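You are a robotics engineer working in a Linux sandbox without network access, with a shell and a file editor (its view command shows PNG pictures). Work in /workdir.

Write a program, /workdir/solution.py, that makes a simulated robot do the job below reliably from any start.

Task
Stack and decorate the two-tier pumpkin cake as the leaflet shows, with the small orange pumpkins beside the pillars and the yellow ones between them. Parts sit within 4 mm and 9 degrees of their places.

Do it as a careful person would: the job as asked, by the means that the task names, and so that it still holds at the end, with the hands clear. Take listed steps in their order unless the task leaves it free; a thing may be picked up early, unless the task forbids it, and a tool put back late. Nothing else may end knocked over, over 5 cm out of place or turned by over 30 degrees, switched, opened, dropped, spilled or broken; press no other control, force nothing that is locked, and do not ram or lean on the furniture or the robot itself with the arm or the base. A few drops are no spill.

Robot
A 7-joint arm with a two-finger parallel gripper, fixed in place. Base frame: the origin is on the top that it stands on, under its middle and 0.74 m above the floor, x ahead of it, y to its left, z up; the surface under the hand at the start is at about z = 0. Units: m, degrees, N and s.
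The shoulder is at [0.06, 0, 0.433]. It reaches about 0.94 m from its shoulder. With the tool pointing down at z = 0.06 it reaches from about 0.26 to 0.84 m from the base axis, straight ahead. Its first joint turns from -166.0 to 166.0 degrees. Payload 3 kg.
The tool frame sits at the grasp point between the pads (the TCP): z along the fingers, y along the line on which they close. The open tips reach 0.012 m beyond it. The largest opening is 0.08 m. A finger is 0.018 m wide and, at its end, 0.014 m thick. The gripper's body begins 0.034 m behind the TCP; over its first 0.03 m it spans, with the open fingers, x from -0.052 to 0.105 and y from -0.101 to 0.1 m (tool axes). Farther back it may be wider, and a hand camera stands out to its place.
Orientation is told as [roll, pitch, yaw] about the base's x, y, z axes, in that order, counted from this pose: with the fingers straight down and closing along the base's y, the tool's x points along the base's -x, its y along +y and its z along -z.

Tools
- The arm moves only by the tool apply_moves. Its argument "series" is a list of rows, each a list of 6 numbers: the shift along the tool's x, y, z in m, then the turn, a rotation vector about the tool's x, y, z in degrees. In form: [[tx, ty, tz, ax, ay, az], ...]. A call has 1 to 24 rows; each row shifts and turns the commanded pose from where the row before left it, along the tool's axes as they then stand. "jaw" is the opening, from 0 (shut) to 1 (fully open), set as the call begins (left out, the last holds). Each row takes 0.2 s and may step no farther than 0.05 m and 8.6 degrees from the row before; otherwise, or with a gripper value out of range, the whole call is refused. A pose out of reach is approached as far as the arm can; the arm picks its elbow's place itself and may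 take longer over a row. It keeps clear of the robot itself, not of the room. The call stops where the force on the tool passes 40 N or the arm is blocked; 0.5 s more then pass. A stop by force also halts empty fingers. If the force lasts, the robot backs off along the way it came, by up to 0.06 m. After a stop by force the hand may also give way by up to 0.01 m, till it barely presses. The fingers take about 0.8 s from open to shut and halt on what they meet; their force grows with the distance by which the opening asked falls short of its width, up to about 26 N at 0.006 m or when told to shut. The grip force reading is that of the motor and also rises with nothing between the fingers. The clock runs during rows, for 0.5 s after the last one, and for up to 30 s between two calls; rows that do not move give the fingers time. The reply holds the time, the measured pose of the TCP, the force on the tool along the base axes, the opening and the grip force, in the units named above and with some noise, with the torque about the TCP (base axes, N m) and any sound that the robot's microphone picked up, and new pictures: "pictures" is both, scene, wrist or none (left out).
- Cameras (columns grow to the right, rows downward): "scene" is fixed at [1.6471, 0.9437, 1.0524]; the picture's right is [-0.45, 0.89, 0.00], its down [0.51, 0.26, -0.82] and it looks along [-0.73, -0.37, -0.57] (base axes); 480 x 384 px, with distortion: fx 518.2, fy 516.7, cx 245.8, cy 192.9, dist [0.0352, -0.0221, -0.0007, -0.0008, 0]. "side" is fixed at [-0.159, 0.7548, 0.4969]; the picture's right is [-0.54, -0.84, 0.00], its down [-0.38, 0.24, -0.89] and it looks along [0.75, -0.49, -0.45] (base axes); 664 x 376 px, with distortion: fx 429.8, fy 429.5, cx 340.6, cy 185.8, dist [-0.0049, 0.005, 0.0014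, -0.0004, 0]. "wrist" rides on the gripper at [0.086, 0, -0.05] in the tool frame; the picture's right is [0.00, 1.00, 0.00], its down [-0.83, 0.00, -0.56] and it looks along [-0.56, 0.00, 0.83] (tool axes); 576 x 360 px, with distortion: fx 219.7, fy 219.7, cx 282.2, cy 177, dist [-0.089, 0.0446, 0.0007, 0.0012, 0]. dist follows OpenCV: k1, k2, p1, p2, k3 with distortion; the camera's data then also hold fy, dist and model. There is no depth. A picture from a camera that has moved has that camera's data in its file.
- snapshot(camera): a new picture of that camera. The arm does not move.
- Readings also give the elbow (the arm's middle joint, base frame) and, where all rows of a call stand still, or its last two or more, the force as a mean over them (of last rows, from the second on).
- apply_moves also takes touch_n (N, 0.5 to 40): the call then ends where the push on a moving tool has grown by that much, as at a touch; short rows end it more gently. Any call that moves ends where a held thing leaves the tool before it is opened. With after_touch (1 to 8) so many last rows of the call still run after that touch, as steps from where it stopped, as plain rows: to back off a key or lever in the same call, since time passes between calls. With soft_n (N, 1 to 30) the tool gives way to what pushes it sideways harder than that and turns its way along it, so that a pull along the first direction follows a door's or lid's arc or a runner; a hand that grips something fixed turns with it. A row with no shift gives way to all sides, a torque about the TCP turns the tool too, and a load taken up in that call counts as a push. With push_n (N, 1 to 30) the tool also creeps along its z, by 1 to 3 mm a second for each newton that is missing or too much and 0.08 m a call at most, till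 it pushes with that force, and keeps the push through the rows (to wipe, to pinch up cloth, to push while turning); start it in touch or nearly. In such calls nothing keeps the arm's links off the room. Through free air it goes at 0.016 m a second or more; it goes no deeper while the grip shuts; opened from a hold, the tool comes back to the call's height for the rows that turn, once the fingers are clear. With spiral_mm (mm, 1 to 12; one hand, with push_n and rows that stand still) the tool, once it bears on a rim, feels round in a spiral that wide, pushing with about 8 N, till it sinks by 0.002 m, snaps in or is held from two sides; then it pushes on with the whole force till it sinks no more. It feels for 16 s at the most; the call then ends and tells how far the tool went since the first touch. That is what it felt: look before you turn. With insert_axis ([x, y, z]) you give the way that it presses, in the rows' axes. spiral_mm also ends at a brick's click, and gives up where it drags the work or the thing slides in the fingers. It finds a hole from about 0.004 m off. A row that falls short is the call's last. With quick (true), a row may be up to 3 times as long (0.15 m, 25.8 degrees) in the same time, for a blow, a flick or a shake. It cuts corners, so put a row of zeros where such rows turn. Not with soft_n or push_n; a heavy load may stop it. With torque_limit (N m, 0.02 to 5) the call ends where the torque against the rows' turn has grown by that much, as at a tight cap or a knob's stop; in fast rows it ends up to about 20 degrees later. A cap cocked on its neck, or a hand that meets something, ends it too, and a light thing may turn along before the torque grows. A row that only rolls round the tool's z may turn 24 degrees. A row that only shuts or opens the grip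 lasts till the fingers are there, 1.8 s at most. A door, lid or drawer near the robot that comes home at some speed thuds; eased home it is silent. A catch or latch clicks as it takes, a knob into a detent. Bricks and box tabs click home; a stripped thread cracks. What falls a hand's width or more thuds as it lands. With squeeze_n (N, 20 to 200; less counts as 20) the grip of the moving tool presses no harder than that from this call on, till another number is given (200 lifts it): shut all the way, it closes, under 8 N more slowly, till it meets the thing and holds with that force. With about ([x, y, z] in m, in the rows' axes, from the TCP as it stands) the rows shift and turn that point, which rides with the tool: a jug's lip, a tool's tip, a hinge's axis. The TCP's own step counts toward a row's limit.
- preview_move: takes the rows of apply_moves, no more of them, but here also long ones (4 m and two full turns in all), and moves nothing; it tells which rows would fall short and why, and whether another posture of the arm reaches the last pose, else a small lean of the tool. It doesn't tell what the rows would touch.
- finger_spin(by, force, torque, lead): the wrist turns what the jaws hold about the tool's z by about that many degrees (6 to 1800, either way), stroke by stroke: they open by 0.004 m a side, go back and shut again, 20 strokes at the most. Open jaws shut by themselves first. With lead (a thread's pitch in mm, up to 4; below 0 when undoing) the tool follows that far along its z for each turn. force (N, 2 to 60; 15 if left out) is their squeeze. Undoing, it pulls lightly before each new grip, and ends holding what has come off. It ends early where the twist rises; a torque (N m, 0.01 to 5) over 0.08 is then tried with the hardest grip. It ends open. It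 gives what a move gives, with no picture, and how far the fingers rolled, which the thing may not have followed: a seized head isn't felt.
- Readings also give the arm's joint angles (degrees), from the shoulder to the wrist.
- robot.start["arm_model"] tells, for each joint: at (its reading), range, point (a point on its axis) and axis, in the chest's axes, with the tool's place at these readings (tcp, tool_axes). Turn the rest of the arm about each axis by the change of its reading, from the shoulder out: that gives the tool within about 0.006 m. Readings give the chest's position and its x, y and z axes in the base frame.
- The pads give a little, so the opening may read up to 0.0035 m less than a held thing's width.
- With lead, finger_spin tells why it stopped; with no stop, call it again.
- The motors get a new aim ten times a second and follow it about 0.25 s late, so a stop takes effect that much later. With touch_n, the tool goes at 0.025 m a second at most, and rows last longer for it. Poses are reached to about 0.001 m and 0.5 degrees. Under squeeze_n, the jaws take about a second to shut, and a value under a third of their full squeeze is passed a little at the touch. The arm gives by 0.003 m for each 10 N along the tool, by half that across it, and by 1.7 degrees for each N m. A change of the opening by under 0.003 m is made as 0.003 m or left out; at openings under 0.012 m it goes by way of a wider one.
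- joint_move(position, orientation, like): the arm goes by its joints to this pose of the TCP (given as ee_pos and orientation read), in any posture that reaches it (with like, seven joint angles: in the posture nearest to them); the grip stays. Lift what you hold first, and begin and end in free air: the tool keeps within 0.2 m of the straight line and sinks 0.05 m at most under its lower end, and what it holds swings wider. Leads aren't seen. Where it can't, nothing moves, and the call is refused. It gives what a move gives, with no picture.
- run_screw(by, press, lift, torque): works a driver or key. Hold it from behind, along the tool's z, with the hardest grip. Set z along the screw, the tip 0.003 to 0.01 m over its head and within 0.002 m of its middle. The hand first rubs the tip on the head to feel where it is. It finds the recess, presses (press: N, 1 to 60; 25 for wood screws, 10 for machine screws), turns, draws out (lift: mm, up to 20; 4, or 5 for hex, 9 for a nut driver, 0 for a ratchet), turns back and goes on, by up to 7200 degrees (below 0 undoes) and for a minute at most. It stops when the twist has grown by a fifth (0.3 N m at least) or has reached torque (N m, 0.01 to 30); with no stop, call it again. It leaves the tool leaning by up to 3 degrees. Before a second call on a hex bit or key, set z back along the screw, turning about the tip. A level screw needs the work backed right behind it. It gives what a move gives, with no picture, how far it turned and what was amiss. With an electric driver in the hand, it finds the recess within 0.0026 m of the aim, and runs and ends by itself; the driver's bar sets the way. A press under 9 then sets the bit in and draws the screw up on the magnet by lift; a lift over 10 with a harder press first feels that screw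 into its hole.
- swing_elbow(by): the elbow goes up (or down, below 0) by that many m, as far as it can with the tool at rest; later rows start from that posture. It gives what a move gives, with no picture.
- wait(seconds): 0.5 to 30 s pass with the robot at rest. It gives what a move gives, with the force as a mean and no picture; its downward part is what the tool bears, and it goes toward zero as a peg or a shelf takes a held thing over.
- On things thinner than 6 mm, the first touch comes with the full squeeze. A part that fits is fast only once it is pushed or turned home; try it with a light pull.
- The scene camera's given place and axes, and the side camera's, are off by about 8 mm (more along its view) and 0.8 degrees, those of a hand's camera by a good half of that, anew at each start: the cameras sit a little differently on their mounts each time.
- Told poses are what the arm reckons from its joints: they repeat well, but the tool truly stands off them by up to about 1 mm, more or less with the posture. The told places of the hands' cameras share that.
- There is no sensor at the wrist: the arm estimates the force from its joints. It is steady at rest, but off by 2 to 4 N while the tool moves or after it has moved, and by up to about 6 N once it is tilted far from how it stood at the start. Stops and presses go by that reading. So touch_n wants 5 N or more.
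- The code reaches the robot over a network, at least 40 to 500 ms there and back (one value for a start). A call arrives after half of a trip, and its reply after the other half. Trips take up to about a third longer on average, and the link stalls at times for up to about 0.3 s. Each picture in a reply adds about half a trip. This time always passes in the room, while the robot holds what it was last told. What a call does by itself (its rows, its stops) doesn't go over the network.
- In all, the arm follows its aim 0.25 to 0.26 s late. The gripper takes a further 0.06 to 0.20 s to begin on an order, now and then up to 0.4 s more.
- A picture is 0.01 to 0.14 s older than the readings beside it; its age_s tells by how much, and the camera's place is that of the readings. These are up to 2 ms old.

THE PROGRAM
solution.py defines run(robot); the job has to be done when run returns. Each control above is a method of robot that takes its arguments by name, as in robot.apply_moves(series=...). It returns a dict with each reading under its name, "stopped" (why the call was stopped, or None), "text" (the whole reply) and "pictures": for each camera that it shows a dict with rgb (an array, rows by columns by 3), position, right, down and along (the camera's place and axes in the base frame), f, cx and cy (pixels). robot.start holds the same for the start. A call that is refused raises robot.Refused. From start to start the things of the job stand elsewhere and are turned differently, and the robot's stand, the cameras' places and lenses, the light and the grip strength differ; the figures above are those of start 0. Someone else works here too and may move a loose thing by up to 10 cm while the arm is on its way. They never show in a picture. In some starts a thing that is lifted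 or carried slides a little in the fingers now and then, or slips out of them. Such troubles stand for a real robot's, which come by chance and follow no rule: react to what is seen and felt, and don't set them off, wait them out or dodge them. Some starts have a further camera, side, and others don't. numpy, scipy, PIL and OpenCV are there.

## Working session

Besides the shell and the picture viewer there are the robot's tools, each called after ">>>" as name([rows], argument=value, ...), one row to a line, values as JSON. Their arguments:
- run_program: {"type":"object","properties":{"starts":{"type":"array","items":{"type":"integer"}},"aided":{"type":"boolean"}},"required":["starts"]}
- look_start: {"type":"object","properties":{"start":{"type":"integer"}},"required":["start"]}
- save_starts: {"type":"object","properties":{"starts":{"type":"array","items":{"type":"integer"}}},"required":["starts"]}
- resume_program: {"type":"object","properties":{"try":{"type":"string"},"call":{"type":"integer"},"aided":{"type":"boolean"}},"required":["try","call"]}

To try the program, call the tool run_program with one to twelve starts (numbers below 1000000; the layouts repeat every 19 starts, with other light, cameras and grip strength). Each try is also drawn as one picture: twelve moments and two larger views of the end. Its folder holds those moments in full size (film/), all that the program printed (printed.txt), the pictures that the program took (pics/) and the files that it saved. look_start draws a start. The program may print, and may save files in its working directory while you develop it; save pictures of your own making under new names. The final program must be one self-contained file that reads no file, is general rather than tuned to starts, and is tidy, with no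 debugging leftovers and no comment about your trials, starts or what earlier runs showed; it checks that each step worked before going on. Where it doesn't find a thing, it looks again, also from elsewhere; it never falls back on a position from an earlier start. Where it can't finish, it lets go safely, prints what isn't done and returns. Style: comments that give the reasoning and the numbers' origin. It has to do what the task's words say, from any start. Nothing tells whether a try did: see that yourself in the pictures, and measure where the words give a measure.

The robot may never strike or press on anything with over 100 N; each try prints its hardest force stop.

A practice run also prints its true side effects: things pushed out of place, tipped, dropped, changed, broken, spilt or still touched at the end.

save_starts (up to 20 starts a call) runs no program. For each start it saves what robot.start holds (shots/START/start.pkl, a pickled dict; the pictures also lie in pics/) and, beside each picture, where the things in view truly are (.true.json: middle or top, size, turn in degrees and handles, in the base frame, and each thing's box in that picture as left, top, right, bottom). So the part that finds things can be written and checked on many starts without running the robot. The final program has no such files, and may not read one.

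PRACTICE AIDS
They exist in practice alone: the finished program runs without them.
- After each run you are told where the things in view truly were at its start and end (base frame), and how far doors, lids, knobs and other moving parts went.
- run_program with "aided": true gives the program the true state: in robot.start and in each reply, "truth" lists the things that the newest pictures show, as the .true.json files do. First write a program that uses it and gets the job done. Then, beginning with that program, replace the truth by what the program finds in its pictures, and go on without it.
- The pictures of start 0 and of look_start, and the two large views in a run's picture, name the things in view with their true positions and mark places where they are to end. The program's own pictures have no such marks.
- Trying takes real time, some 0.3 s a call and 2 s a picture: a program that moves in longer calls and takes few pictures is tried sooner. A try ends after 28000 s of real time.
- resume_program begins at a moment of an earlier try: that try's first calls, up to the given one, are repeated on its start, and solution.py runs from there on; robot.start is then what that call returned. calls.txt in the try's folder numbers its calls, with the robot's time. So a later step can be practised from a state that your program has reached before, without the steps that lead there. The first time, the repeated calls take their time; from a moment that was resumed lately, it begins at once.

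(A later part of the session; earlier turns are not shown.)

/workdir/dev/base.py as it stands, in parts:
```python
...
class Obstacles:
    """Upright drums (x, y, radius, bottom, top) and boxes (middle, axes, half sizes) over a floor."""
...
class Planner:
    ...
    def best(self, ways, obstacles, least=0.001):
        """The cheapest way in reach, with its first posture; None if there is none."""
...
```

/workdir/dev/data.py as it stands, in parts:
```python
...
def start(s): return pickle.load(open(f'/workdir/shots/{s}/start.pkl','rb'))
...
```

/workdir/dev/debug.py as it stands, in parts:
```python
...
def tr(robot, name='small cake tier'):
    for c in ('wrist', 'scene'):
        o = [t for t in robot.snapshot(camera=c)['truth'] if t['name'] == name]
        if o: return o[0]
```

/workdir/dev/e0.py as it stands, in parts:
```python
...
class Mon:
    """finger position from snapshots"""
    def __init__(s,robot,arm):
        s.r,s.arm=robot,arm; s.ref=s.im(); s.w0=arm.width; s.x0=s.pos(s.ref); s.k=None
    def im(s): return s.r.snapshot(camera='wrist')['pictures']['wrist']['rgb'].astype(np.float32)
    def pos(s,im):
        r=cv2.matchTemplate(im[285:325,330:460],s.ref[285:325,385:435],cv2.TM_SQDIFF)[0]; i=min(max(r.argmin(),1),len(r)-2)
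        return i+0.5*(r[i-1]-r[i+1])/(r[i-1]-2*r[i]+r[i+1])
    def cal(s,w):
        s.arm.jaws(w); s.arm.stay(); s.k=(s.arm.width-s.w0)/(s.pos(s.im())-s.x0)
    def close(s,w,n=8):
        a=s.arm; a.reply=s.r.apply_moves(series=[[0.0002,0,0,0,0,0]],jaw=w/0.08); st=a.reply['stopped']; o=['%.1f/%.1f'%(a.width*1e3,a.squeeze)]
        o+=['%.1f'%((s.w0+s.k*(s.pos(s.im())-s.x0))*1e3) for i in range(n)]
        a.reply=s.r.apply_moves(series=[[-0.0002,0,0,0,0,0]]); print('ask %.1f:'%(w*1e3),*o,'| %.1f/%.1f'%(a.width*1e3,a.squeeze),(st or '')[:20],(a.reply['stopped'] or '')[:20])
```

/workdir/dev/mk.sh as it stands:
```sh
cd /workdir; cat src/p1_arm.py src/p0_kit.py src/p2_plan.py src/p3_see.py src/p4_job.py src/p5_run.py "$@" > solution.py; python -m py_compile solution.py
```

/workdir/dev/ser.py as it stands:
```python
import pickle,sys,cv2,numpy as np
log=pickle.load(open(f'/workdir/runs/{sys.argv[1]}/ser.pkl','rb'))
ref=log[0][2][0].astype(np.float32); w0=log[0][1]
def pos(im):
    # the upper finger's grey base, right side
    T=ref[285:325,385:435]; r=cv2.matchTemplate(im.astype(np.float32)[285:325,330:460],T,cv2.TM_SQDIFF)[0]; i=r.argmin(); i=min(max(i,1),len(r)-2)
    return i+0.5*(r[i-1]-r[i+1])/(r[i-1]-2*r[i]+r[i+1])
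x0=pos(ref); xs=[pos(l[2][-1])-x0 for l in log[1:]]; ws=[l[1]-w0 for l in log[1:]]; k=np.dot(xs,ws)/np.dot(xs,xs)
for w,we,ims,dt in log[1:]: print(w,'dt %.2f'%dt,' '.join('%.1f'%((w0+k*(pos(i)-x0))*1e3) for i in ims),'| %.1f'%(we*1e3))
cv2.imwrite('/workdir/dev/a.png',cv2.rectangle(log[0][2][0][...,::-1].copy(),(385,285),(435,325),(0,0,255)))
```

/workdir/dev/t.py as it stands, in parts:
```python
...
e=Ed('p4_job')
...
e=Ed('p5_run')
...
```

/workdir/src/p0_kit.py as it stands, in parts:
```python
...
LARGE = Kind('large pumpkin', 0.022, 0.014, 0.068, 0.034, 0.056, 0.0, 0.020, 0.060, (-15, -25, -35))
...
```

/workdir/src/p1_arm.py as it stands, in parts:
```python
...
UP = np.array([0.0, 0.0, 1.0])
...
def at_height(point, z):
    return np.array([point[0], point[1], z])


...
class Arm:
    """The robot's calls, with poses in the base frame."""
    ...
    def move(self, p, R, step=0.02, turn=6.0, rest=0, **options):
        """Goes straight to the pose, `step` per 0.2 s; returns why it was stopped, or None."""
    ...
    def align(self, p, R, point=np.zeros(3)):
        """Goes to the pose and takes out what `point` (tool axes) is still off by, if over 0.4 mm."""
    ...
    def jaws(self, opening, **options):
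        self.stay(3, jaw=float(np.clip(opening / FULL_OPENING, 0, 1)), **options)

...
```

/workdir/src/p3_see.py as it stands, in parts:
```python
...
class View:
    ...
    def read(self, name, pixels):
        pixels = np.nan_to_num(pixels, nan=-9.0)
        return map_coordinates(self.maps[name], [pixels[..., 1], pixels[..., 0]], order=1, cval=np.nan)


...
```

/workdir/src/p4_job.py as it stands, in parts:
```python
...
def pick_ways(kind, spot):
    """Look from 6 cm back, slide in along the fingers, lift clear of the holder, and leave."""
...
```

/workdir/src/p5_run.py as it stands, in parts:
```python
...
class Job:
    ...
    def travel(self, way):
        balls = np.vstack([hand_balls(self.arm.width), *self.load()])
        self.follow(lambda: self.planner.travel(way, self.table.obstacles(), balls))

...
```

```bash
cd /workdir; for r in 093_start0 094_start0 095_start0 096_start0 097_start0 098_start0 099_start11 100_start0 101_start11 102_start11; do echo "== $r"; cut -c1-230 runs/$r/printed.txt | head -14; done
```

```text
== 093_start0
0  al -2.0 z 57.5 tilt 9.1 | heel 46.7 64.6 p 18.0 rel 45.3 [ 0.6 -5.  -3.2] 0.0799 0.2 -175.0
clock: 428.6
ee_pos: [0.7444, 0.2369, 0.1002]
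orientation: [72.0, -0.2, -157.0]
contact_force: [0.4, -4.4, -0.9]
mean force: [0.81, -4.73, -1.71]
moment: [0.13, 0.09, -0.2]
grip_width: 0.0468
grip_force: 5.7
joint angles: [37.7, 79.6, -7.1, 51.9, -62.4, 83.6, -139.1]
elbow: [0.3239, 0.1911, 0.4101]
joints allow a turn about the tool's z of: [260.0, -70.0]
chest position: [-0.0001, -0.0001, 0.433]

== 094_start0
clock: 427.6
ee_pos: [0.7443, 0.2359, 0.1009]
orientation: [71.8, 0.0, -157.0]
contact_force: [1.3, -5.5, -3.2]
mean force: [0.85, -5.23, -2.69]
moment: [0.24, 0.14, -0.2]
grip_width: 0.0407
grip_force: 12.7
joint angles: [37.6, 79.1, -7.1, 52.5, -62.4, 83.3, -138.7]
elbow: [0.3239, 0.1911, 0.412]
joints allow a turn about the tool's z of: [260.0, -70.0]
chest position: [-0.0001, -0.0001, 0.433]
chest axes: [[1.0, 0.
0.0461 2.7
== 095_start0
Traceback (most recent call last):
  File "solution.py", line 1601, in run
    series(robot,arm,0.047); rep('a',0.15)
    ~~~~~~^^^^^^^^^^^^^^^^^
  File "solution.py", line 1597, in series
    out.append('%.2f:%d,%d'%(r['taken']-t0,t['centre'][1]*1e3+.5,t['tilt']))
                             ~~~~~~~~~~^~~
TypeError: unsupported operand type(s) for -: 'str' and 'float'
== 096_start0
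0.047 47.5/3.9 202,21 202,21 202,21 202,21 202,21 202,21 202,21 202,21 202,21 202,21 202,21 202,21 202,21 202,21 202,21 202,21 202,21 202,21 202,21 202,21 202,21 202,21 47.5/4.5 dt 0.29
a  al 0.3 z 60.7 tilt 20.8 | heel 42.0 79.4 p 18.3 rel 46.1 [ 0.5 -5.  -1.9] 0.0475 4.0 -174.0
== 097_start0
0 0.0475 1.7:47.9/1.1S 3.2:43.6/15.5 4.1:48.6/2.6 5.0:48.2/2.1   al 4.5 z 59.0 tilt 21.6 | heel 41.4 78.7 p 18.1 rel 49.9 [ 1.5 -4.7 -1.7] 0.0482 2.1 -173.0
0 0.0465 2.5:46.4/0.1S 3.4:46.4/0.0 4.3:46.4/0.2 5.2:46.4/0.1   al 65.0 z 36.8 tilt 21.9 | heel 40.9 79.5 p 18.3 rel 114.4 [ 0.9 -4.1 -0.9] 0.0464 0.0 -172.0
0 0.046 1.3:45.7/0.0 2.2:45.7/0.1 3.1:45.7/0.0 4.0:45.7/0.0   al 65.1 z 36.8 tilt 21.8 | heel 40.8 79.8 p 18.3 rel 114.4 [ 0.9 -4.3 -0.8] 0.0457 0.0 -172.0
0 0.0455 1.1:45.7/0.1 2.0:45.7/0.0 2.8:45.7/0.0 3.7:45.7/0.0   al 65.0 z 36.8 tilt 21.9 | heel 40.8 79.7 p 18.3 rel 114.3 [ 0.8 -4.1 -0.9] 0.0457 0.1 -172.0
0 0.045 1.1:44.6/0.1 2.0:44.6/0.0 2.9:44.6/0.0 3.8:44.6/0.1   al 65.0 z 36.8 tilt 21.9 | heel 40.4 80.1 p 18.3 rel 114.1 [ 0.9 -4.3 -0.7] 0.0446 0.0 -172.0
0 0.0465 1.0:46.4/0.1 1.9:46.4/0.0 2.8:46.4/0.0 3.7:46.4/0.0   al 65.1 z 36.8 tilt 21.8 | heel 40.7 79.2 p 18.3 rel 114.1 [ 0.9 -4.3 -0.9] 0.0464 0.0 -172.0
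1 0.047 1.1:46.4/0.1 2.0:46.4/0.0 2.9:46.4/0.1 3.8:46.4/0.1   al 64.9 z 36.8 tilt 21.8 | heel 40.7 79.4 p 18.3 rel 114.0 [ 0.8 -4.1 -1.4] 0.0464 0.1 -172.0
1 0.0465 1.3:46.4/0.0 2.2:46.4/0.0 3.1:46.4/0.0 4.0:46.4/0.1   al 64.9 z 36.8 tilt 21.8 | heel 40.6 79.3 p 18.3 rel 113.9 [ 0.8 -4.2 -1.6] 0.0464 0.1 -172.0
1 0.046 1.1:45.7/0.0 2.0:45.7/0.1 2.9:45.7/0.1 3.8:45.7/0.0   al 65.0 z 36.8 tilt 21.9 | heel 40.5 79.7 p 18.3 rel 114.0 [ 0.8 -4.  -1.5] 0.0457 0.1 -172.0
== 098_start0
0.0475 2.1:48.6/1.7S 2.9:42.1/11.9S 3.8:47.2/0.1 4.7:47.2/0.1 [ -0.3 -10.7 106.2] 24
== 099_start11
0.043 2.0:43.2/0.9S 3.5:43.2/0.0 5.1:43.2/0.0 [-15.8 139.3] 23 0.066
== 100_start0
0.043 2.3:43.9/3.4S 3.6:44.3/4.6 4.9:44.3/4.9 [-8.9 43.9] 23 0.066
0.043 1.6:42.8/0.4S 2.9:43.6/2.4 4.2:43.6/2.2 [-10.4  55.1] 24 0.066
0.043 1.4:42.8/0.0 2.7:42.8/0.0 4.0:42.8/0.0 [-14.4 139.4] 23 0.066
== 101_start11
0.051 1.5:49.4/3.2S 49.6/3.0 None [-7.8 40.3] 20
0.05 1.7:50.2/2.4 50.0/2.8 stopped in row 1: the held thing left the tool; the commanded pose is now the measured one [-7.  42.6] 20
0.049 1.4:42.0/12.8S 48.2/1.2 None [-7.6 51.1] 21
0.048 1.5:47.0/2.0S 46.8/2.2 None [-7.8 53.1] 21
0.047 1.7:44.4/0.1 47.6/0.1 None [ -7.5 119.9] 21
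== 102_start11
0.051 1.6:50.2/3.7S 50.0/2.2 None [-6.7 41.5] 20
0.05 1.8:50.0/2.5 50.0/2.2 stopped in row 1: the held thing left the tool; the commanded pose is now the measured one [-8.2 44.8] 21
0.049 2.6:49.2/1.7S 49.0/1.1 None [-6.7 49.5] 20
0.048 1.7:48.0/0.1 48.0/0.1 None [ -8.7 108.7] 23
```

```bash
cd /workdir; ls runs/065_start0 | head -8; grep -h -i "tier\|sandw" runs/06[56]_start*/log.txt | cut -c1-170 | head -50
```

```text
calls.txt
film
film.png
pics
printed.txt
s000_high.pkl
s001_calib.pkl
s002_calib.pklgrep: runs/06[56]_start*/log.txt: No such file or directory
```

```bash
cd /workdir; for s in 0 9 11 2 12 5; do echo "== $s"; grep -A4 "jaw 0.0455" runs/092_start$s/all.txt | head -5 | cut -c1-200; grep sight_held runs/092_start$s/log.txt | cut -c1-150; done; for r in 088 089 090 091; do echo == $r; cut -c1-150 runs/${r}_start0/printed.txt | head -12; done
```

```text
== 0
== 9
== 11
  526 c277 sight_held_tier [  0.4 -27.8  40. ] [ 0.  57.3  1.7] -40 0.0452 6.7 ([0.783, 0.239, 0.114], -166.0, 16) [  41.   78.  -11.   52.  -65.   80
  534 c280 sight_held_tier [  0.4 -27.4  40.4] [ 0.  57.3  1.4] -40 0.0452 6.9 ([0.469, 0.248, 0.228], -177.0, 16) [  56.   35.    0.  112.  -52.   97
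== 2
  427 c268 sight_held_tier [  0.6 -29.2  38.3] [-0.1 57.2  3.7] -34 0.0462 6.4 ([0.737, 0.231, 0.113], 174.0, 18) [  42.   80.   -9.   49.  -60.   91.
  433 c271 sight_held_tier [  0.4 -29.4  38.4] [-0.2 57.2  3.7] -34 0.0462 6.0 ([0.469, 0.247, 0.229], 180.0, 18) [  56.   32.    1.  116.  -56.   93.
== 12
  496 c265 TROUBLE in sight_held_tier the small tier sits badly in the grip pic 38
== 5
  455 c270 sight_held_tier [  1.  -28.8  40.2] [-0.2 57.2  3.3] -34 0.045 8.0 ([0.778, 0.203, 0.113], -177.0, 18) [  40.   76.  -11.   56.  -65.   81.
  461 c273 sight_held_tier [  0.8 -28.7  40.2] [-0.3 57.2  3.3] -34 0.045 8.0 ([0.468, 0.246, 0.229], -179.0, 17) [  56.   32.    1.  116.  -56.   94.
== 088
0  al -8.2 z 53.0 tilt -0.3 | heel 96.2 66.7 p 35.9 rel 87.9 [ 2.4 -3.4 -0.4] 0.0799 0.1 -175.0
0.077  al -8.2 z 52.6 tilt -0.0 | heel 77.4 51.2 p 34.7 rel 69.3 [ 1.4 -3.7  3.6] 0.0799 0.1 -175.0
0.065  al -8.1 z 52.9 tilt 0.0 | heel 65.4 49.1 p 31.2 rel 57.4 [ 1.  -2.9 -0.5] 0.0799 0.1 -175.0
0.058  al -8.0 z 52.8 tilt -0.0 | heel 58.6 49.0 p 29.9 rel 50.7 [ 0.9 -3.7  0.5] 0.0799 0.0 -175.0
0.055  al -8.0 z 52.9 tilt -0.1 | heel 55.5 48.8 p 29.1 rel 47.6 [ 0.8 -3.7  0.1] 0.0799 0.1 -175.0
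0.053  al -7.7 z 52.8 tilt -0.2 | heel 53.6 49.0 p 29.1 rel 46.0 [ 0.2 -2.2  1.6] 0.0799 0.0 -175.0
0.05  al -5.1 z 52.8 tilt -0.1 | heel 51.0 49.4 p 29.1 rel 46.1 [ 0.9 -1.1  1.1] 0.0799 0.0 -175.0
0.05  al -5.0 z 52.7 tilt 0.0 | heel 50.9 51.4 p 27.8 rel 45.9 [ 2.3 -4.3 -0.7] 0.0799 0.1 -175.0
0.05  al -4.2 z 53.4 tilt 1.6 | heel 50.4 54.4 p 24.6 rel 46.3 [ 1.6 -4.8 -2.4] 0.0799 0.0 -176.0
0.05  al -3.7 z 55.6 tilt 4.7 | heel 50.1 58.7 p 21.3 rel 46.5 [ 0.3 -4.1 -2.4] 0.0799 0.0 -176.0
0.05  al -3.0 z 56.9 tilt 6.9 | heel 50.4 61.8 p 19.0 rel 47.7 [ 1.1 -4.1 -3. ] 0.0799 0.1 -175.0
0.07  al -1.7 z 58.9 tilt 10.7 | heel 48.9 67.0 p 19.0 rel 47.9 [ 1.2 -4.4 -3. ] 0.0702 0.6 -175.0
== 089
0.05  al -7.8 z 52.7 tilt 0.0 | heel 51.4 51.4 p 27.9 rel 43.7 [-0.6 -1.9  0.4] 0.0799 0.1 -175.0
0.05  al -6.9 z 55.9 tilt 4.8 | heel 51.0 58.9 p 21.1 rel 44.2 [ 1.7 -5.8 -2.3] 0.0799 0.0 -175.0
0.05  al -6.4 z 57.4 tilt 7.2 | heel 51.2 62.4 p 19.3 rel 45.1 [ 0.8 -4.8 -2.6] 0.0799 0.0 -175.0
0.0455  al -0.6 z 59.3 tilt 19.4 | heel 45.0 78.5 p 19.3 rel 48.3 [ 1.3 -5.  -1.8] 0.0461 3.2 -175.0
0.0424  al -0.6 z 59.0 tilt 20.1 | heel 44.5 79.8 p 19.4 rel 48.4 [ 1.6 -4.9 -1.1] 0.0436 5.7 -175.0
0.006  al 1.9 z 67.5 tilt 15.9 | heel 43.4 85.2 p 15.2 rel 48.5 [ 0.3 -3.9 -3.7] 0.0436 5.5 -175.0
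0.03  al 2.6 z 91.8 tilt 15.0 | heel 43.2 109.0 p 14.2 rel 48.7 [ 1.7 -5.7 -3.8] 0.0436 5.4 -175.0
0.13  al 2.1 z 191.8 tilt 14.9 | heel 43.6 208.6 p 14.2 rel 48.5 [ 0.6 -5.  -5.6] 0.0436 5.8 -175.0
wait  al 2.2 z 191.9 tilt 14.8 | heel 43.6 208.6 p 14.2 rel 48.6 [ 0.7 -4.9 -5.6] 0.0436 5.8 -175.0
== 090
0.05  al -7.8 z 52.7 tilt 0.0 | heel 50.9 51.6 p 27.6 rel 43.2 [-0.3 -2.3 -0.1] 0.0799 0.1 -175.0
0.05  al -6.8 z 56.2 tilt 4.8 | heel 50.5 59.1 p 21.2 rel 43.9 [ 1.1 -5.2 -2.4] 0.0799 0.0 -175.0
0.05  al -6.5 z 57.4 tilt 7.2 | heel 51.4 62.5 p 19.3 rel 45.3 [ 1.  -4.9 -3.4] 0.0799 0.0 -175.0
0.07  al -5.1 z 59.2 tilt 10.5 | heel 49.7 66.8 p 19.3 rel 45.3 [ 1.  -5.1 -3.3] 0.0702 0.8 -175.0
0.06  al -3.5 z 61.3 tilt 14.3 | heel 48.2 71.9 p 19.2 rel 46.0 [ 1.  -4.2 -2.8] 0.0605 0.1 -175.0
0.054  al 1.2 z 60.3 tilt 17.1 | heel 46.8 75.5 p 19.2 rel 50.5 [ 0.9 -4.1 -2.3] 0.0522 1.5 -175.0
0.05  al -0.8 z 59.9 tilt 18.4 | heel 46.1 77.1 p 19.0 rel 48.5 [ 1.1 -4.6 -0.9] 0.0504 0.3 -175.0
0.0455  al 0.1 z 58.9 tilt 19.3 | heel 45.3 78.2 p 19.0 rel 49.3 [ 1.8 -4.  -0.3] 0.0461 4.5 -175.0
0.0424  al 0.4 z 57.9 tilt 19.7 | heel 44.8 78.6 p 19.1 rel 49.6 [ 1.5 -4.3 -0.1] 0.0443 6.4 -175.0
== 091
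0.05  al -7.6 z 52.8 tilt -0.0 | heel 50.9 51.3 p 27.6 rel 43.4 [ 0.3 -3.4 -0.2] 0.0799 0.1 -175.0
0.049  al -5.3 z 55.8 tilt 4.9 | heel 49.7 58.9 p 21.1 rel 44.5 [ 1.7 -5.3 -2.6] 0.0799 0.0 -175.0
0.047  al -3.2 z 58.3 tilt 9.6 | heel 47.7 65.2 p 17.1 rel 45.0 [ 0.7 -5.  -3.5] 0.0799 0.0 -175.0
0.06  al -1.1 z 62.4 tilt 16.8 | heel 44.8 74.9 p 17.1 rel 45.6 [ 0.8 -4.6 -2.9] 0.0601 0.6 -175.0
0.0455  al -0.5 z 62.4 tilt 20.6 | heel 42.9 81.3 p 17.4 rel 46.3 [ 1.  -4.3 -2.4] 0.0464 5.4 -175.0
0.0424  al -0.3 z 62.4 tilt 20.8 | heel 42.5 82.4 p 17.3 rel 46.6 [ 1.1 -3.8 -2.2] 0.0443 6.7 -175.0
0.006  al 1.1 z 70.1 tilt 18.5 | heel 42.4 88.3 p 15.2 rel 47.0 [ 1.8 -4.9 -4.1] 0.0443 7.0 -175.0
0.03  al 1.4 z 93.9 tilt 17.6 | heel 41.7 111.6 p 14.2 rel 46.5 [-0.1 -5.6 -4.4] 0.0443 7.3 -175.0grep: runs/092_start0/all.txt: No such file or directory
grep: runs/092_start9/all.txt: No such file or directory
grep: runs/092_start11/all.txt: No such file or directory
grep: runs/092_start2/all.txt: No such file or directory
grep: runs/092_start12/all.txt: No such file or directory
grep: runs/092_start5/all.txt: No such file or directory
```

```bash
cd /workdir; for s in 0 9 11 2 12 5; do echo "== $s"; grep -n "0.5687\|0.53" runs/092_start$s/calls.txt | cut -c1-220 | head -3; done; sed -n 272,277p runs/092_start11/calls.txt | cut -c1-250; ls runs/092_start11/film | head -20
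```

```text
== 0
== 9
== 11
280:280 533.5 s apply_moves
== 2
330:330 532.1 s apply_moves
== 12
== 5
310:310 538.8 s joint_move
272 517.7 s apply_moves
273 519.4 s apply_moves
274 521.1 s apply_moves
275 522.7 s apply_moves
276 525.3 s apply_moves
277 526.4 s apply_moves
00_0s.png
01_26s.png
02_67s.png
03_94s.png
04_119s.png
05_151s.png
06_212s.png
07_265s.png
08_332s.png
09_410s.png
10_567s.png
11_649s.png
```

```bash
cd /workdir; cat > dev/e.py <<'EOF'
def run(robot):
    job=Job(robot); _S['job']=job; arm=job.arm
    spot=at_height([t for t in robot.start['truth'] if t['name']=='large sugar pumpkin'][0]['centre'],0)
    obs=Obstacles([(0.465,0.255,0.11,0,0.08)]); way=job.planner.best(pick_ways(LARGE,spot),obs); arm.jaws(0.06); job.planner.travel(way,obs); arm.move(*way.poses[1]); arm.align(*way.poses[2])
    arm.jaws(0.0); print('shut',arm.width,arm.squeeze)
    def rd(): return '%.1f/%.1f'%(arm.width*1e3,arm.squeeze)
    def order(w,n=2):
        arm.reply=robot.apply_moves(series=[[0.0001,0,0,0,0,0]],jaw=w/0.08); o=['%.1f:'%(w*1e3),rd()+'S'*bool(arm.reply['stopped'])]
        for i in range(n): arm.reply=robot.apply_moves(series=[[0.0001*(-1)**(i+1),0,0,0,0,0]]); o.append(rd()+'S'*bool(arm.reply['stopped']))
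        return ' '.join(o)
    W=arm.width
    for d in (3,2.5,2,1.5,1,0.5,0,-1):
        arm.jaws(0.056); print('A',order(W+d/1e3))
    for d in (1,2,3):
        arm.jaws(0.0); print('B',order(W+d/1e3))
    for d in (5,4.5,4,3.5,3):
        arm.jaws(0.056); a=order(W+d/1e3,1); print('C',a,'|',order(arm.width-0.0023))
EOF
sh dev/mk.sh dev/debug.py dev/e0.py dev/e.py
```

```text
(no output)
```

>>> run_program(starts=[11,0], aided=true)

```text
start 11: the program ran to its end; ended at 115 s after 81 calls; force stops 0; side effects: cake crown is still touched; picture: runs/105_start11/film.png
truly, at the start (base frame, m): cake pillar middle [0.687, 0.38, 0.07], turned -169.0 degrees; cake pillar middle [0.751, 0.393, 0.07], turned -169.0 degrees; cake pillar middle [0.814, 0.406, 0.07], turned -169.0 degrees; small sugar pumpkin middle [0.223, 0.401, 0.036], turned -174.0 degrees; small sugar pumpkin middle [0.158, 0.394, 0.036], turned -174.0 degrees; small sugar pumpkin middle [0.165, 0.329, 0.036], turned -174.0 degrees; small sugar pumpkin middle [0.23, 0.336, 0.036], turned -174.0 degrees; small sugar pumpkin middle [0.093, 0.387, 0.036], turned -174.0 degrees; small sugar pumpkin middle [0.1, 0.322, 0.036], turned -174.0 degrees; small cake tier middle [0.781, 0.246, 0.073], turned -169.0 degrees; large sugar pumpkin middle [0.215, 0.239, 0.041], turned -174.0 degrees; cinnamon stick middle [0.13, 0.23, 0.032], turned -174.0 degrees; large cake tier middle [0.465, 0.255, 0.039], turned -180.0 degrees; cake leaflet middle [0.449, -0.026, 0.133], turned 178.0 degrees
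truly, at the end (base frame, m): cake pillar middle [0.687, 0.38, 0.07], turned -169.0 degrees; cake pillar middle [0.751, 0.393, 0.07], turned -169.0 degrees; cake pillar middle [0.814, 0.406, 0.07], turned -169.0 degrees; small sugar pumpkin middle [0.223, 0.401, 0.036], turned -174.0 degrees; small sugar pumpkin middle [0.158, 0.394, 0.036], turned -174.0 degrees; small sugar pumpkin middle [0.165, 0.329, 0.036], turned -174.0 degrees; small sugar pumpkin middle [0.23, 0.336, 0.036], turned -174.0 degrees; small sugar pumpkin middle [0.093, 0.387, 0.036], turned -174.0 degrees; small sugar pumpkin middle [0.1, 0.322, 0.036], turned -174.0 degrees; small cake tier middle [0.781, 0.246, 0.073], turned -169.0 degrees; large sugar pumpkin middle [0.215, 0.239, 0.041], turned -175.0 degrees; cinnamon stick middle [0.13, 0.23, 0.032], turned -174.0 degrees; decoration board middle [0.17, 0.285, 0.017], turned -174.0 degrees; large cake tier middle [0.465, 0.255, 0.039], turned -180.0 degrees; cake leaflet middle [0.449, -0.026, 0.133], turned 178.0 degrees
shut 0.0428 43.7
A 45.8: 45.6/0.0 45.6/0.1 45.6/0.0
A 45.3: 45.6/0.0 45.6/0.1 45.6/0.0
A 44.8: 44.8/0.1 44.8/0.1 44.8/0.1
A 44.3: 44.8/0.1 44.8/0.0 44.8/0.1
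A 43.8: 43.8/0.4 43.8/0.6 43.8/0.0
A 43.3: 43.6/3.1 43.6/3.0 43.6/3.8
A 42.8: 43.6/4.1 43.6/4.1 43.6/3.9
A 41.8: 43.4/8.3 43.4/8.0 43.4/7.7
B 43.8: 43.8/0.2 43.8/0.3 43.8/0.1
B 44.8: 44.8/0.1 44.8/0.2 44.8/0.0
B 45.8: 45.6/0.1 45.6/0.1 45.6/0.1
C 47.8: 47.6/0.1 47.6/0.2 | 45.3: 44.8/0.2 44.8/0.0 44.8/0.0
C 47.3: 47.6/0.2 47.6/0.1 | 45.3: 44.8/0.1 44.8/0.0 44.8/0.1
C 46.8: 46.8/0.1 46.8/0.1 | 44.5: 43.6/1.2 43.6/0.3 43.6/0.5
C 46.3: 46.8/0.0 46.8/0.1 | 44.5: 43.6/0.1 43.6/0.6 43.6/0.4
C 45.8: 45.6/0.0 45.6/0.0 | 43.3: 43.6/4.1 43.6/3.7 43.6/3.3

start 0: the program ran to its end; ended at 94 s after 81 calls; force stops 0; side effects: cake crown is still touched; picture: runs/105_start0/film.png
truly, at the start (base frame, m): cake pillar middle [0.684, 0.355, 0.07], turned -177.0 degrees; cake pillar middle [0.749, 0.358, 0.07], turned -177.0 degrees; cake pillar middle [0.814, 0.362, 0.07], turned -177.0 degrees; small sugar pumpkin middle [0.262, 0.37, 0.036], turned -178.0 degrees; small sugar pumpkin middle [0.198, 0.368, 0.036], turned -178.0 degrees; small sugar pumpkin middle [0.2, 0.303, 0.036], turned -178.0 degrees; small sugar pumpkin middle [0.265, 0.305, 0.036], turned -178.0 degrees; small sugar pumpkin middle [0.133, 0.365, 0.036], turned -178.0 degrees; small sugar pumpkin middle [0.135, 0.3, 0.036], turned -178.0 degrees; small cake tier middle [0.757, 0.209, 0.073], turned -177.0 degrees; large sugar pumpkin middle [0.244, 0.21, 0.041], turned -178.0 degrees; cinnamon stick middle [0.159, 0.206, 0.032], turned -178.0 degrees; cake leaflet middle [0.465, -0.025, 0.133], turned 180.0 degrees; large cake tier middle [0.465, 0.255, 0.039], turned -180.0 degrees
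truly, at the end (base frame, m): cake pillar middle [0.684, 0.355, 0.07], turned -177.0 degrees; cake pillar middle [0.749, 0.358, 0.07], turned -177.0 degrees; cake pillar middle [0.814, 0.362, 0.07], turned -177.0 degrees; small sugar pumpkin middle [0.262, 0.37, 0.036], turned -178.0 degrees; small sugar pumpkin middle [0.198, 0.368, 0.036], turned -178.0 degrees; small sugar pumpkin middle [0.2, 0.303, 0.036], turned -178.0 degrees; small sugar pumpkin middle [0.265, 0.305, 0.036], turned -178.0 degrees; small sugar pumpkin middle [0.133, 0.365, 0.036], turned -178.0 degrees; small sugar pumpkin middle [0.135, 0.3, 0.036], turned -178.0 degrees; small cake tier middle [0.757, 0.209, 0.073], turned -177.0 degrees; large sugar pumpkin middle [0.244, 0.209, 0.041], turned -178.0 degrees; cinnamon stick middle [0.159, 0.206, 0.032], turned -178.0 degrees; decoration board middle [0.202, 0.258, 0.017], turned -178.0 degrees; large cake tier middle [0.465, 0.255, 0.039], turned -180.0 degrees; cake leaflet middle [0.465, -0.025, 0.133], turned 180.0 degrees
shut 0.0432 26.0
A 46.2: 46.4/0.0 46.4/0.0 46.4/0.0
A 45.7: 45.4/0.1 45.4/0.0 45.4/0.1
A 45.2: 45.4/0.0 45.4/0.0 45.4/0.1
A 44.7: 44.3/0.1 44.3/0.1 44.3/0.2
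A 44.2: 44.3/0.1 44.3/0.0 44.3/0.1
A 43.7: 44.3/2.7 44.3/2.2 44.3/3.0
A 43.2: 44.3/2.4 44.3/2.9 44.3/2.2
A 42.2: 43.9/7.2 43.9/8.2 43.9/7.5
B 44.2: 44.3/0.5 44.3/0.1 44.3/0.5
B 45.2: 45.4/0.0 45.4/0.0 45.4/0.1
B 46.2: 46.4/0.0 46.4/0.0 46.4/0.1
C 48.2: 48.2/0.1 48.2/0.1 | 45.9: 45.4/0.0 45.4/0.0 45.4/0.1
C 47.7: 47.2/0.0 47.2/0.1 | 44.9: 44.3/0.3 44.3/0.6 44.3/0.0
C 47.2: 47.5/0.1 47.5/0.1 | 45.2: 44.3/0.1 44.3/0.1 44.3/0.1
C 46.7: 46.4/0.1 46.4/0.0 | 44.1: 44.3/1.7 44.3/2.6 44.3/1.7
C 46.2: 46.1/0.0 46.1/0.1 | 43.8: 44.3/2.5 44.3/3.0 44.3/2.5
```

```bash
cd /workdir; grep -h STOP runs/092_start*/log.txt | cut -c1-110 | head -12; python - <<'EOF'
s=open('/workdir/dev/e.py').read()
s=s[:s.index("    for d in (3,2.5")]+'''    for d in (0,-1,-2,-3,-4):
        arm.jaws(0.056); t=arm.reply['clock']; arm.jaws(W+d/1e3); o=[rd(),'%.1fs'%(arm.reply['clock']-t)]
        for i in range(3): arm.reply=robot.wait(seconds=1+i); o.append(rd())
        print('still %.1f'%((W+d/1e3)*1e3),*o)
    for d in (-2,-3,-4):
        arm.jaws(0.056); print('moving',order(W+d/1e3))
    arm.jaws(0.056); arm.jaws(W-0.001); arm.move(arm.p+0.012*UP,arm.R,step=0.003); o=[rd()]
    for i in range(4): arm.reply=robot.wait(seconds=0.5); o.append(rd())
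    print('lifted',*o); arm.move(arm.p-0.012*UP,arm.R,step=0.003)
    for d in (0,-1,-2):
        arm.jaws(0.056,squeeze_n=20); print('sq20',order(W+d/1e3))
    arm.jaws(0.056)
'''
open('/workdir/dev/e.py','w').write(s)
EOF
sh dev/mk.sh dev/debug.py dev/e0.py dev/e.py
```

```text
  425 c263    STOP apply_moves stopped in row 3: the held thing left the tool; the commanded pose is  [1.3, -5
  429 c265    STOP apply_moves stopped in row 5: the held thing left the tool; the commanded pose is  [0.3, -4
  519 c274    STOP apply_moves stopped in row 2: the held thing left the tool; the commanded pose is  [3.5, 0.
  486 c261    STOP apply_moves stopped in row 3: the held thing left the tool; the commanded pose is  [0.9, -2
  436 c273    STOP apply_moves stopped in row 1: the held thing left the tool; the commanded pose is  [1.7, -1
  418 c265    STOP apply_moves stopped in row 3: the held thing left the tool; the commanded pose is  [2.5, -0
  420 c266    STOP apply_moves stopped in row 3: the held thing left the tool; the commanded pose is  [2.4, 0.
```

>>> run_program(starts=[0], aided=true)

```text
start 0: the program ran to its end; ended at 106 s after 63 calls; force stops 0; side effects: none; picture: runs/106_start0/film.png
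truly, at the start (base frame, m): cake pillar middle [0.684, 0.355, 0.07], turned -177.0 degrees; cake pillar middle [0.749, 0.358, 0.07], turned -177.0 degrees; cake pillar middle [0.814, 0.362, 0.07], turned -177.0 degrees; small sugar pumpkin middle [0.262, 0.37, 0.036], turned -178.0 degrees; small sugar pumpkin middle [0.198, 0.368, 0.036], turned -178.0 degrees; small sugar pumpkin middle [0.2, 0.303, 0.036], turned -178.0 degrees; small sugar pumpkin middle [0.265, 0.305, 0.036], turned -178.0 degrees; small sugar pumpkin middle [0.133, 0.365, 0.036], turned -178.0 degrees; small sugar pumpkin middle [0.135, 0.3, 0.036], turned -178.0 degrees; small cake tier middle [0.757, 0.209, 0.073], turned -177.0 degrees; large sugar pumpkin middle [0.244, 0.21, 0.041], turned -178.0 degrees; cinnamon stick middle [0.159, 0.206, 0.032], turned -178.0 degrees; cake leaflet middle [0.465, -0.025, 0.133], turned 180.0 degrees; large cake tier middle [0.465, 0.255, 0.039], turned -180.0 degrees
truly, at the end (base frame, m): cake pillar middle [0.684, 0.355, 0.07], turned -177.0 degrees; cake pillar middle [0.749, 0.358, 0.07], turned -177.0 degrees; cake pillar middle [0.814, 0.362, 0.07], turned -177.0 degrees; small sugar pumpkin middle [0.262, 0.37, 0.036], turned -178.0 degrees; small sugar pumpkin middle [0.198, 0.368, 0.036], turned -178.0 degrees; small sugar pumpkin middle [0.2, 0.303, 0.036], turned -178.0 degrees; small sugar pumpkin middle [0.265, 0.305, 0.036], turned -178.0 degrees; small sugar pumpkin middle [0.133, 0.365, 0.036], turned -178.0 degrees; small sugar pumpkin middle [0.135, 0.3, 0.036], turned -178.0 degrees; small cake tier middle [0.757, 0.209, 0.073], turned -177.0 degrees; large sugar pumpkin middle [0.244, 0.209, 0.041], turned -176.0 degrees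; cinnamon stick middle [0.159, 0.206, 0.032], turned -178.0 degrees; decoration board middle [0.202, 0.258, 0.017], turned -178.0 degrees; large cake tier middle [0.465, 0.255, 0.039], turned -180.0 degrees; cake leaflet middle [0.465, -0.025, 0.133], turned 180.0 degrees
shut 0.0432 26.0
still 43.2 44.3/3.0 1.7s 44.3/3.0 44.3/3.2 44.3/2.3
still 42.2 43.9/7.3 1.5s 43.9/7.7 43.9/7.8 43.9/7.7
still 41.2 43.6/10.2 1.5s 43.6/10.1 43.6/10.2 43.6/10.1
still 40.2 43.6/15.6 1.7s 43.6/15.4 43.6/14.9 43.6/15.2
still 39.2 43.6/15.2 2.0s 43.6/15.6 43.6/15.8 43.6/15.9
moving 41.2: 43.9/10.1 43.9/10.0 43.9/10.1
moving 40.2: 43.6/15.0 43.6/15.5 43.6/15.0
moving 39.2: 43.6/17.5 43.6/17.2 43.6/17.5
lifted 43.9/8.1 43.9/7.2 43.9/7.7 43.9/7.9 43.9/7.6
sq20 43.2: 44.3/3.4 44.3/2.5 44.3/3.1
sq20 42.2: 43.9/4.9 43.9/5.0 43.9/4.9
sq20 41.2: 43.6/9.5 43.6/10.0 43.6/9.8
```

```bash
cd /workdir; sed -n 278,296p runs/092_start11/calls.txt | tr '\n' ';'; echo; sed -n 270,286p runs/092_start2/calls.txt | tr '\n' ';'; grep -h "stack_tier\|calibrate" runs/092_start{11,2}/log.txt; sed -n 1,40p runs/097_start0/printed.txt | head -0; ls runs/09[78]_start0 runs/10[12]_start11 | head -40
```

```text
278 529.7 s apply_moves;279 532.4 s joint_move;280 533.5 s apply_moves;281 536.9 s apply_moves;282 538.0 s apply_moves;283 539.2 s apply_moves;284 541.2 s apply_moves;285 542.9 s apply_moves;286 544.9 s apply_moves;287 547.0 s apply_moves;288 548.7 s apply_moves;289 550.3 s apply_moves;290 553.7 s apply_moves;291 554.8 s apply_moves;292 557.1 s apply_moves;293 559.8 s apply_moves;294 563.8 s joint_move;295 565.0 s apply_moves;296 566.6 s apply_moves;
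270 432.3 s joint_move;271 433.1 s apply_moves;272 435.9 s apply_moves;273 436.6 s apply_moves;274 437.4 s apply_moves;275 438.2 s apply_moves;276 439.1 s apply_moves;277 440.8 s apply_moves;278 442.2 s apply_moves;279 443.9 s apply_moves;280 445.7 s apply_moves;281 447.1 s apply_moves;282 448.4 s apply_moves;283 451.2 s apply_moves;284 452.1 s apply_moves;285 453.9 s apply_moves;286 457.0 s apply_moves;   26 c10 calibrate [ 2.5  1.  -0.4  1.7 -0.7  5.6] [465.1 253.8   0. ] 269.9
  557 c292 stack_tier [0.466, 0.256, 0.148] 179.0 0
   23 c10 calibrate [-3.6  0.7 -2.  -9.7  1.9  0.2] [465.7 255.5   0. ] 29.9
  454 c285 stack_tier [0.466, 0.256, 0.148] 180.0 0
runs/097_start0:
all.txt
calls.txt
film
film.png
log.txt
pics
printed.txt
solution.py

runs/098_start0:
all.txt
calls.txt
film
film.png
log.txt
pics
printed.txt
solution.py

runs/101_start11:
all.txt
calls.txt
film
film.png
log.txt
pics
printed.txt
ser.pkl
solution.py

runs/102_start11:
all.txt
calls.txt
film
film.png
log.txt
pics
printed.txt
ser.pkl
```

```bash
cd /workdir; tail -22 runs/101_start11/solution.py; tail -12 runs/097_start0/solution.py;  tail -12 runs/098_start0/solution.py; python dev/ser.py 101_start11; python dev/ser.py 102_start11
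```

```text
    arm.reply=robot.apply_moves(series=[[0.0003,0,0,0,0,0]],jaw=w/0.08,**k); t0=arm.reply['clock']; out=['%.1f/%.1f'%(arm.width*1e3,arm.squeeze)]; ims=[]
    for i in range(n):
        r=robot.snapshot(camera='wrist'); im=r['pictures']['wrist']['rgb']; ims.append(im[235:300:2,170:420]); 
        t=[t for t in r['truth'] if t['name']=='small cake tier'][0]
        out.append('%d,%d'%(t['centre'][1]*1e3+.5,t['tilt']))
    arm.stay(); out.append('%.1f/%.1f'%(arm.width*1e3,arm.squeeze)); print(w,*out,'dt %.2f'%((arm.reply['clock']-t0-0.8)/n)); cv2.imwrite('ser%d.png'%(w*1e4),np.vstack(ims)[...,::-1])
def run(robot):
    arm=Arm(robot); log=[]
    arm.jaws(0.06); log.append(('ref',arm.width,[_pic(arm)['rgb']],0))
    sg=1
    for w in [0.051,0.05,0.049,0.048,0.047,0.046]:
        arm.jaws(0.06); sg=-sg
        t0=arm.reply['clock']
        arm.reply=r=robot.apply_moves(series=[[0.0015*sg,0,0,0,0,0]],jaw=w/0.08,pictures='wrist'); ims=[r['pictures']['wrist']['rgb']]
        s='%.1f:%.1f/%.1f%s'%(r['clock']-t0,arm.width*1e3,arm.squeeze,'S' if r['stopped'] else ''); t1=r['clock']
        for i in range(12):
            r=robot.snapshot(camera='wrist'); ims.append(r['pictures']['wrist']['rgb'])
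        t=[t for t in r['truth'] if t['name']=='small cake tier'][0]
        ims.append(_pic(arm)['rgb']); log.append((w,arm.width,ims,(arm.reply['clock']-t1-0.8)/12))
        print(w,s,'%.1f/%.1f'%(arm.width*1e3,arm.squeeze),arm.reply['stopped'],np.round(arm.R.T@(t['centre']-arm.p)*1e3,1)[1:],t['tilt'])
        if t['centre'][2]<0.07: break
    pickle.dump(log,open('ser.pkl','wb'))
        r=robot.snapshot(camera='wrist'); im=r['pictures']['wrist']['rgb']; ims.append(im[235:300:2,170:420]); 
        t=[t for t in r['truth'] if t['name']=='small cake tier'][0]
        out.append('%d,%d'%(t['centre'][1]*1e3+.5,t['tilt']))
    arm.stay(); out.append('%.1f/%.1f'%(arm.width*1e3,arm.squeeze)); print(w,*out,'dt %.2f'%((arm.reply['clock']-t0-0.8)/n)); cv2.imwrite('ser%d.png'%(w*1e4),np.vstack(ims)[...,::-1])
def run(robot):
    arm,az,e,rep,S=setup(robot,[-3.9,0.4,-8,-6,4.1,2],[0.7565,0.209,0]); sg=1
    for still,w in [(0,0.0475),(0,0.0465),(0,0.046),(0,0.0455),(0,0.045),(0,0.0465),(1,0.047),(1,0.0465),(1,0.046)]:
        sg=-sg; t0=arm.reply['clock']; out=[]
        for i in range(4):
            k=dict(jaw=w/0.08) if i==0 else {}
            arm.reply=robot.apply_moves(series=[[0.0003*sg*(-1)**i*(not still),0,0,0,0,0]],**k); out.append('%.1f:%.1f/%.1f%s'%(arm.reply['clock']-t0,arm.width*1e3,arm.squeeze,'S' if arm.reply['stopped'] else ''))
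        print(still,w,*out,end=' '); rep('',0.15); arm.jaws(0.06)
    arm,az,e,rep,S=setup(robot,[-3.9,0.4,-8,-6,4.1,2],[0.7565,0.209,0])
    def rel():
        r=robot.snapshot(camera='wrist'); t=[t for t in r['truth'] if t['name']=='small cake tier'][0]
        return np.round(arm.R.T@(t['centre']-arm.p)*1e3,1),t['tilt']
    for w in [0.0475,0.048,0.047,0.0465,0.046,0.0455,0.045,0.0485]:
        t0=arm.reply['clock']; out=[]
        for i in range(4):
            k=dict(jaw=w/0.08) if i==0 else {}
            arm.reply=robot.apply_moves(series=[[0,0.002*(-1)**i,0,0,0,0]],**k); out.append('%.1f:%.1f/%.1f%s'%(arm.reply['clock']-t0,arm.width*1e3,arm.squeeze,'S' if arm.reply['stopped'] else ''))
        print(w,*out,*rel())
        if arm.squeeze<0.5: break
        arm.jaws(0.06)
0.051 dt 0.72 49.4 49.7 49.4 49.3 49.3 49.2 49.3 49.5 49.4 49.5 49.3 49.3 49.2 49.3 | 49.6
0.05 dt 0.69 50.0 49.9 50.2 49.9 50.1 50.0 50.0 50.0 50.1 50.1 50.2 50.1 49.9 49.8 | 50.0
0.049 dt 0.72 41.9 49.9 41.6 49.5 42.2 49.8 48.2 48.3 48.4 48.3 48.3 48.2 48.1 48.5 | 48.2
0.048 dt 0.71 46.8 47.0 46.9 47.1 46.6 46.9 46.9 46.9 46.9 46.9 47.1 47.1 46.9 47.0 | 46.8
0.047 dt 0.70 44.7 47.6 47.6 47.9 47.7 47.8 47.8 47.7 47.5 47.6 47.6 47.6 47.8 47.5 | 47.6
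0.051 dt 0.78 50.4 50.2 50.0 49.9 49.8 49.8 49.8 | 50.0
0.05 dt 0.74 50.1 50.1 49.9 49.9 49.8 49.9 50.1 | 50.0
0.049 dt 0.76 48.7 49.0 48.8 48.9 48.9 48.9 49.0 | 49.0
0.048 dt 0.76 48.4 48.1 48.3 48.1 48.1 48.2 48.1 | 48.0
```

```bash
cd /workdir; cat > dev/e.py <<'EOF'
def run(robot):
    arm=Arm(robot); _S['job']=Job(robot); print(arm.width,arm.squeeze,arm.p)
    r=robot.snapshot(camera='wrist'); print([k for k in r if k not in('pictures','truth')],r['text'][:200])
    arm.jaws(0.060); m=Mon(robot,arm); m.cal(0.056)
    ims=[m.ref]
    for w in (52,51,50,49,48,47,46,45,52,51,50,49,48,47,46,45,44,43):
        arm.jaws(0.057); t=tr(robot); print(np.round(arm.R.T@(t['centre']-arm.p)*1e3)[2],end=' '); m.close(w/1e3,9)
EOF
python - <<'EOF'
s=open('/workdir/dev/e0.py').read()
s=s.replace("s.x0=s.pos(s.ref); s.k=None","s.x0=s.pos(s.ref); s.k=None").replace("im[285:325,330:460],s.ref[285:325,385:435]","im[285:325,320:440],s.ref[285:325,s.c:s.c+50]").replace("s.r,s.arm=robot,arm;","s.r,s.arm=robot,arm; s.c=385 if arm.width>0.07 else 360;")
open('/workdir/dev/e0.py','w').write(s)
EOF
sh dev/mk.sh dev/debug.py dev/e0.py dev/e.py
```

```text
(no output)
```

>>> resume_program(try="092_start2", call=277, aided=true)

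```text
start 2: the program ran to its end; ended at 543 s after 240 calls; force stops 0; side effects: cake upper is still touched; picture: runs/107_start2/film.png
truly, at the start (base frame, m): cake pillar middle [0.682, 0.393, 0.07], turned 175.0 degrees; cake pillar middle [0.747, 0.386, 0.07], turned 175.0 degrees; cake pillar middle [0.812, 0.38, 0.07], turned 175.0 degrees; small sugar pumpkin middle [0.234, 0.394, 0.036], turned -177.0 degrees; small sugar pumpkin middle [0.169, 0.39, 0.036], turned -177.0 degrees; small sugar pumpkin middle [0.173, 0.325, 0.036], turned -177.0 degrees; small sugar pumpkin middle [0.238, 0.329, 0.036], turned -177.0 degrees; small sugar pumpkin middle [0.104, 0.386, 0.036], turned -177.0 degrees; small sugar pumpkin middle [0.108, 0.322, 0.036], turned -177.0 degrees; small cake tier middle [0.733, 0.237, 0.073], turned 175.0 degrees; large sugar pumpkin middle [0.218, 0.233, 0.041], turned -177.0 degrees; cinnamon stick middle [0.134, 0.228, 0.032], turned -177.0 degrees; cake leaflet middle [0.403, -0.033, 0.133], turned 173.0 degrees; large cake tier middle [0.465, 0.255, 0.039], turned -180.0 degrees
truly, at the end (base frame, m): cake pillar middle [0.505, 0.277, 0.07], turned -158.0 degrees; cake pillar middle [0.426, 0.277, 0.07], turned -95.0 degrees; cake pillar middle [0.465, 0.209, 0.07], turned -94.0 degrees; small sugar pumpkin middle [0.535, 0.295, 0.08], turned 108.0 degrees; small sugar pumpkin middle [0.465, 0.335, 0.08], turned -167.0 degrees; small sugar pumpkin middle [0.466, 0.174, 0.08], turned -12.0 degrees; small sugar pumpkin middle [0.394, 0.214, 0.08], turned 154.0 degrees; small sugar pumpkin middle [0.395, 0.295, 0.08], turned -136.0 degrees; small sugar pumpkin middle [0.536, 0.215, 0.08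], turned 34.0 degrees; small cake tier middle [0.484, 0.242, 0.161], turned -176.0 degrees; large sugar pumpkin middle [0.218, 0.233, 0.041], turned -177.0 degrees; cinnamon stick middle [0.134, 0.228, 0.032], turned -177.0 degrees; large cake tier middle [0.465, 0.255, 0.039], turned 180.0 degrees; cake leaflet middle [0.403, -0.033, 0.133], turned 173.0 degrees; decoration board middle [0.176, 0.28, 0.017], turned -177.0 degrees; tier board middle [0.736, 0.272, 0.026], turned 175.0 degrees
0.0469 5.5 [0.5 0.3 0.2]
['stopped', 'text', 'taken'] taken
48.0 ask 52.0: 52.0/0.6 51.9 52.0 52.1 52.0 52.1 52.0 52.0 52.0 51.9 | 52.0/0.5  
48.0 ask 51.0: 51.3/0.3 51.1 51.0 51.0 51.1 51.0 51.0 51.0 51.0 51.1 | 51.3/0.2  
48.0 ask 50.0: 50.3/1.4 50.1 50.1 50.1 50.1 50.2 50.2 50.1 50.3 50.3 | 50.3/0.6  
48.0 ask 49.0: 49.6/0.7 49.4 49.5 49.4 49.5 49.5 49.3 49.3 49.4 49.4 | 49.6/0.8  
48.0 ask 48.0: 47.9/0.7 47.8 47.8 47.8 47.6 47.7 47.8 47.8 47.7 47.8 | 47.9/1.1  
48.0 ask 47.0: 47.3/1.0 47.1 47.1 47.0 47.1 47.2 47.0 46.9 47.0 47.1 | 47.3/0.7  
48.0 ask 46.0: 46.2/0.7 46.3 46.4 46.3 46.3 46.4 46.4 46.3 46.3 46.3 | 46.2/1.0  
49.0 ask 45.0: 45.6/0.9 45.5 45.5 45.6 45.6 45.5 45.6 45.6 45.6 45.5 | 45.6/1.2  
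48.0 ask 52.0: 51.7/0.4 51.6 51.7 51.6 51.5 51.6 51.7 51.5 51.6 51.6 | 51.7/0.4  
48.0 ask 51.0: 51.0/0.9 50.8 50.7 50.8 50.8 50.8 50.7 50.6 50.7 50.7 | 50.7/0.2  
49.0 ask 50.0: 50.0/1.0 49.9 49.8 50.0 49.9 49.9 49.9 49.8 49.9 49.9 | 50.0/0.6  
49.0 ask 49.0: 49.3/0.5 49.2 49.1 49.2 49.2 49.2 49.2 49.1 49.2 49.2 | 49.3/0.8  
49.0 ask 48.0: 48.6/0.3 48.4 48.4 48.4 48.4 48.5 48.4 48.5 48.4 48.4 | 48.6/0.3  
48.0 ask 47.0: 46.9/0.9 46.8 46.8 46.8 46.6 46.8 46.8 46.8 46.8 46.9 | 46.9/0.8  
48.0 ask 46.0: 46.2/0.4 46.0 46.1 46.0 45.9 46.0 46.1 46.0 46.1 45.9 | 45.9/0.4  
49.0 ask 45.0: 45.2/0.3 45.4 45.4 45.3 45.2 45.3 45.2 45.3 45.4 45.4 | 45.2/1.2  
49.0 ask 44.0: 44.5/0.9 44.5 44.5 44.6 44.5 44.5 44.6 44.5 44.6 44.5 | 44.5/0.8  
49.0 ask 43.0: 42.8/0.8 42.7 42.7 42.6 42.7 42.8 42.7 42.8 42.8 42.8 | 42.8/0.5
```

```bash
cd /workdir; ls runs/107_start2/pics | head -5; ls runs/107_start2/pics | wc -l; ls runs/107_start2/film; python -c "
import cv2; im=cv2.imread('runs/107_start2/film.png'); print(im.shape)"
```

```text
320_wrist.json
320_wrist.png
322_wrist.json
322_wrist.png
325_wrist.json
366
00_0s.png
01_32s.png
02_56s.png
03_87s.png
04_109s.png
05_140s.png
06_180s.png
07_222s.png
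08_276s.png
09_362s.png
10_448s.png
11_543s.png
(1000, 1280, 3)
```

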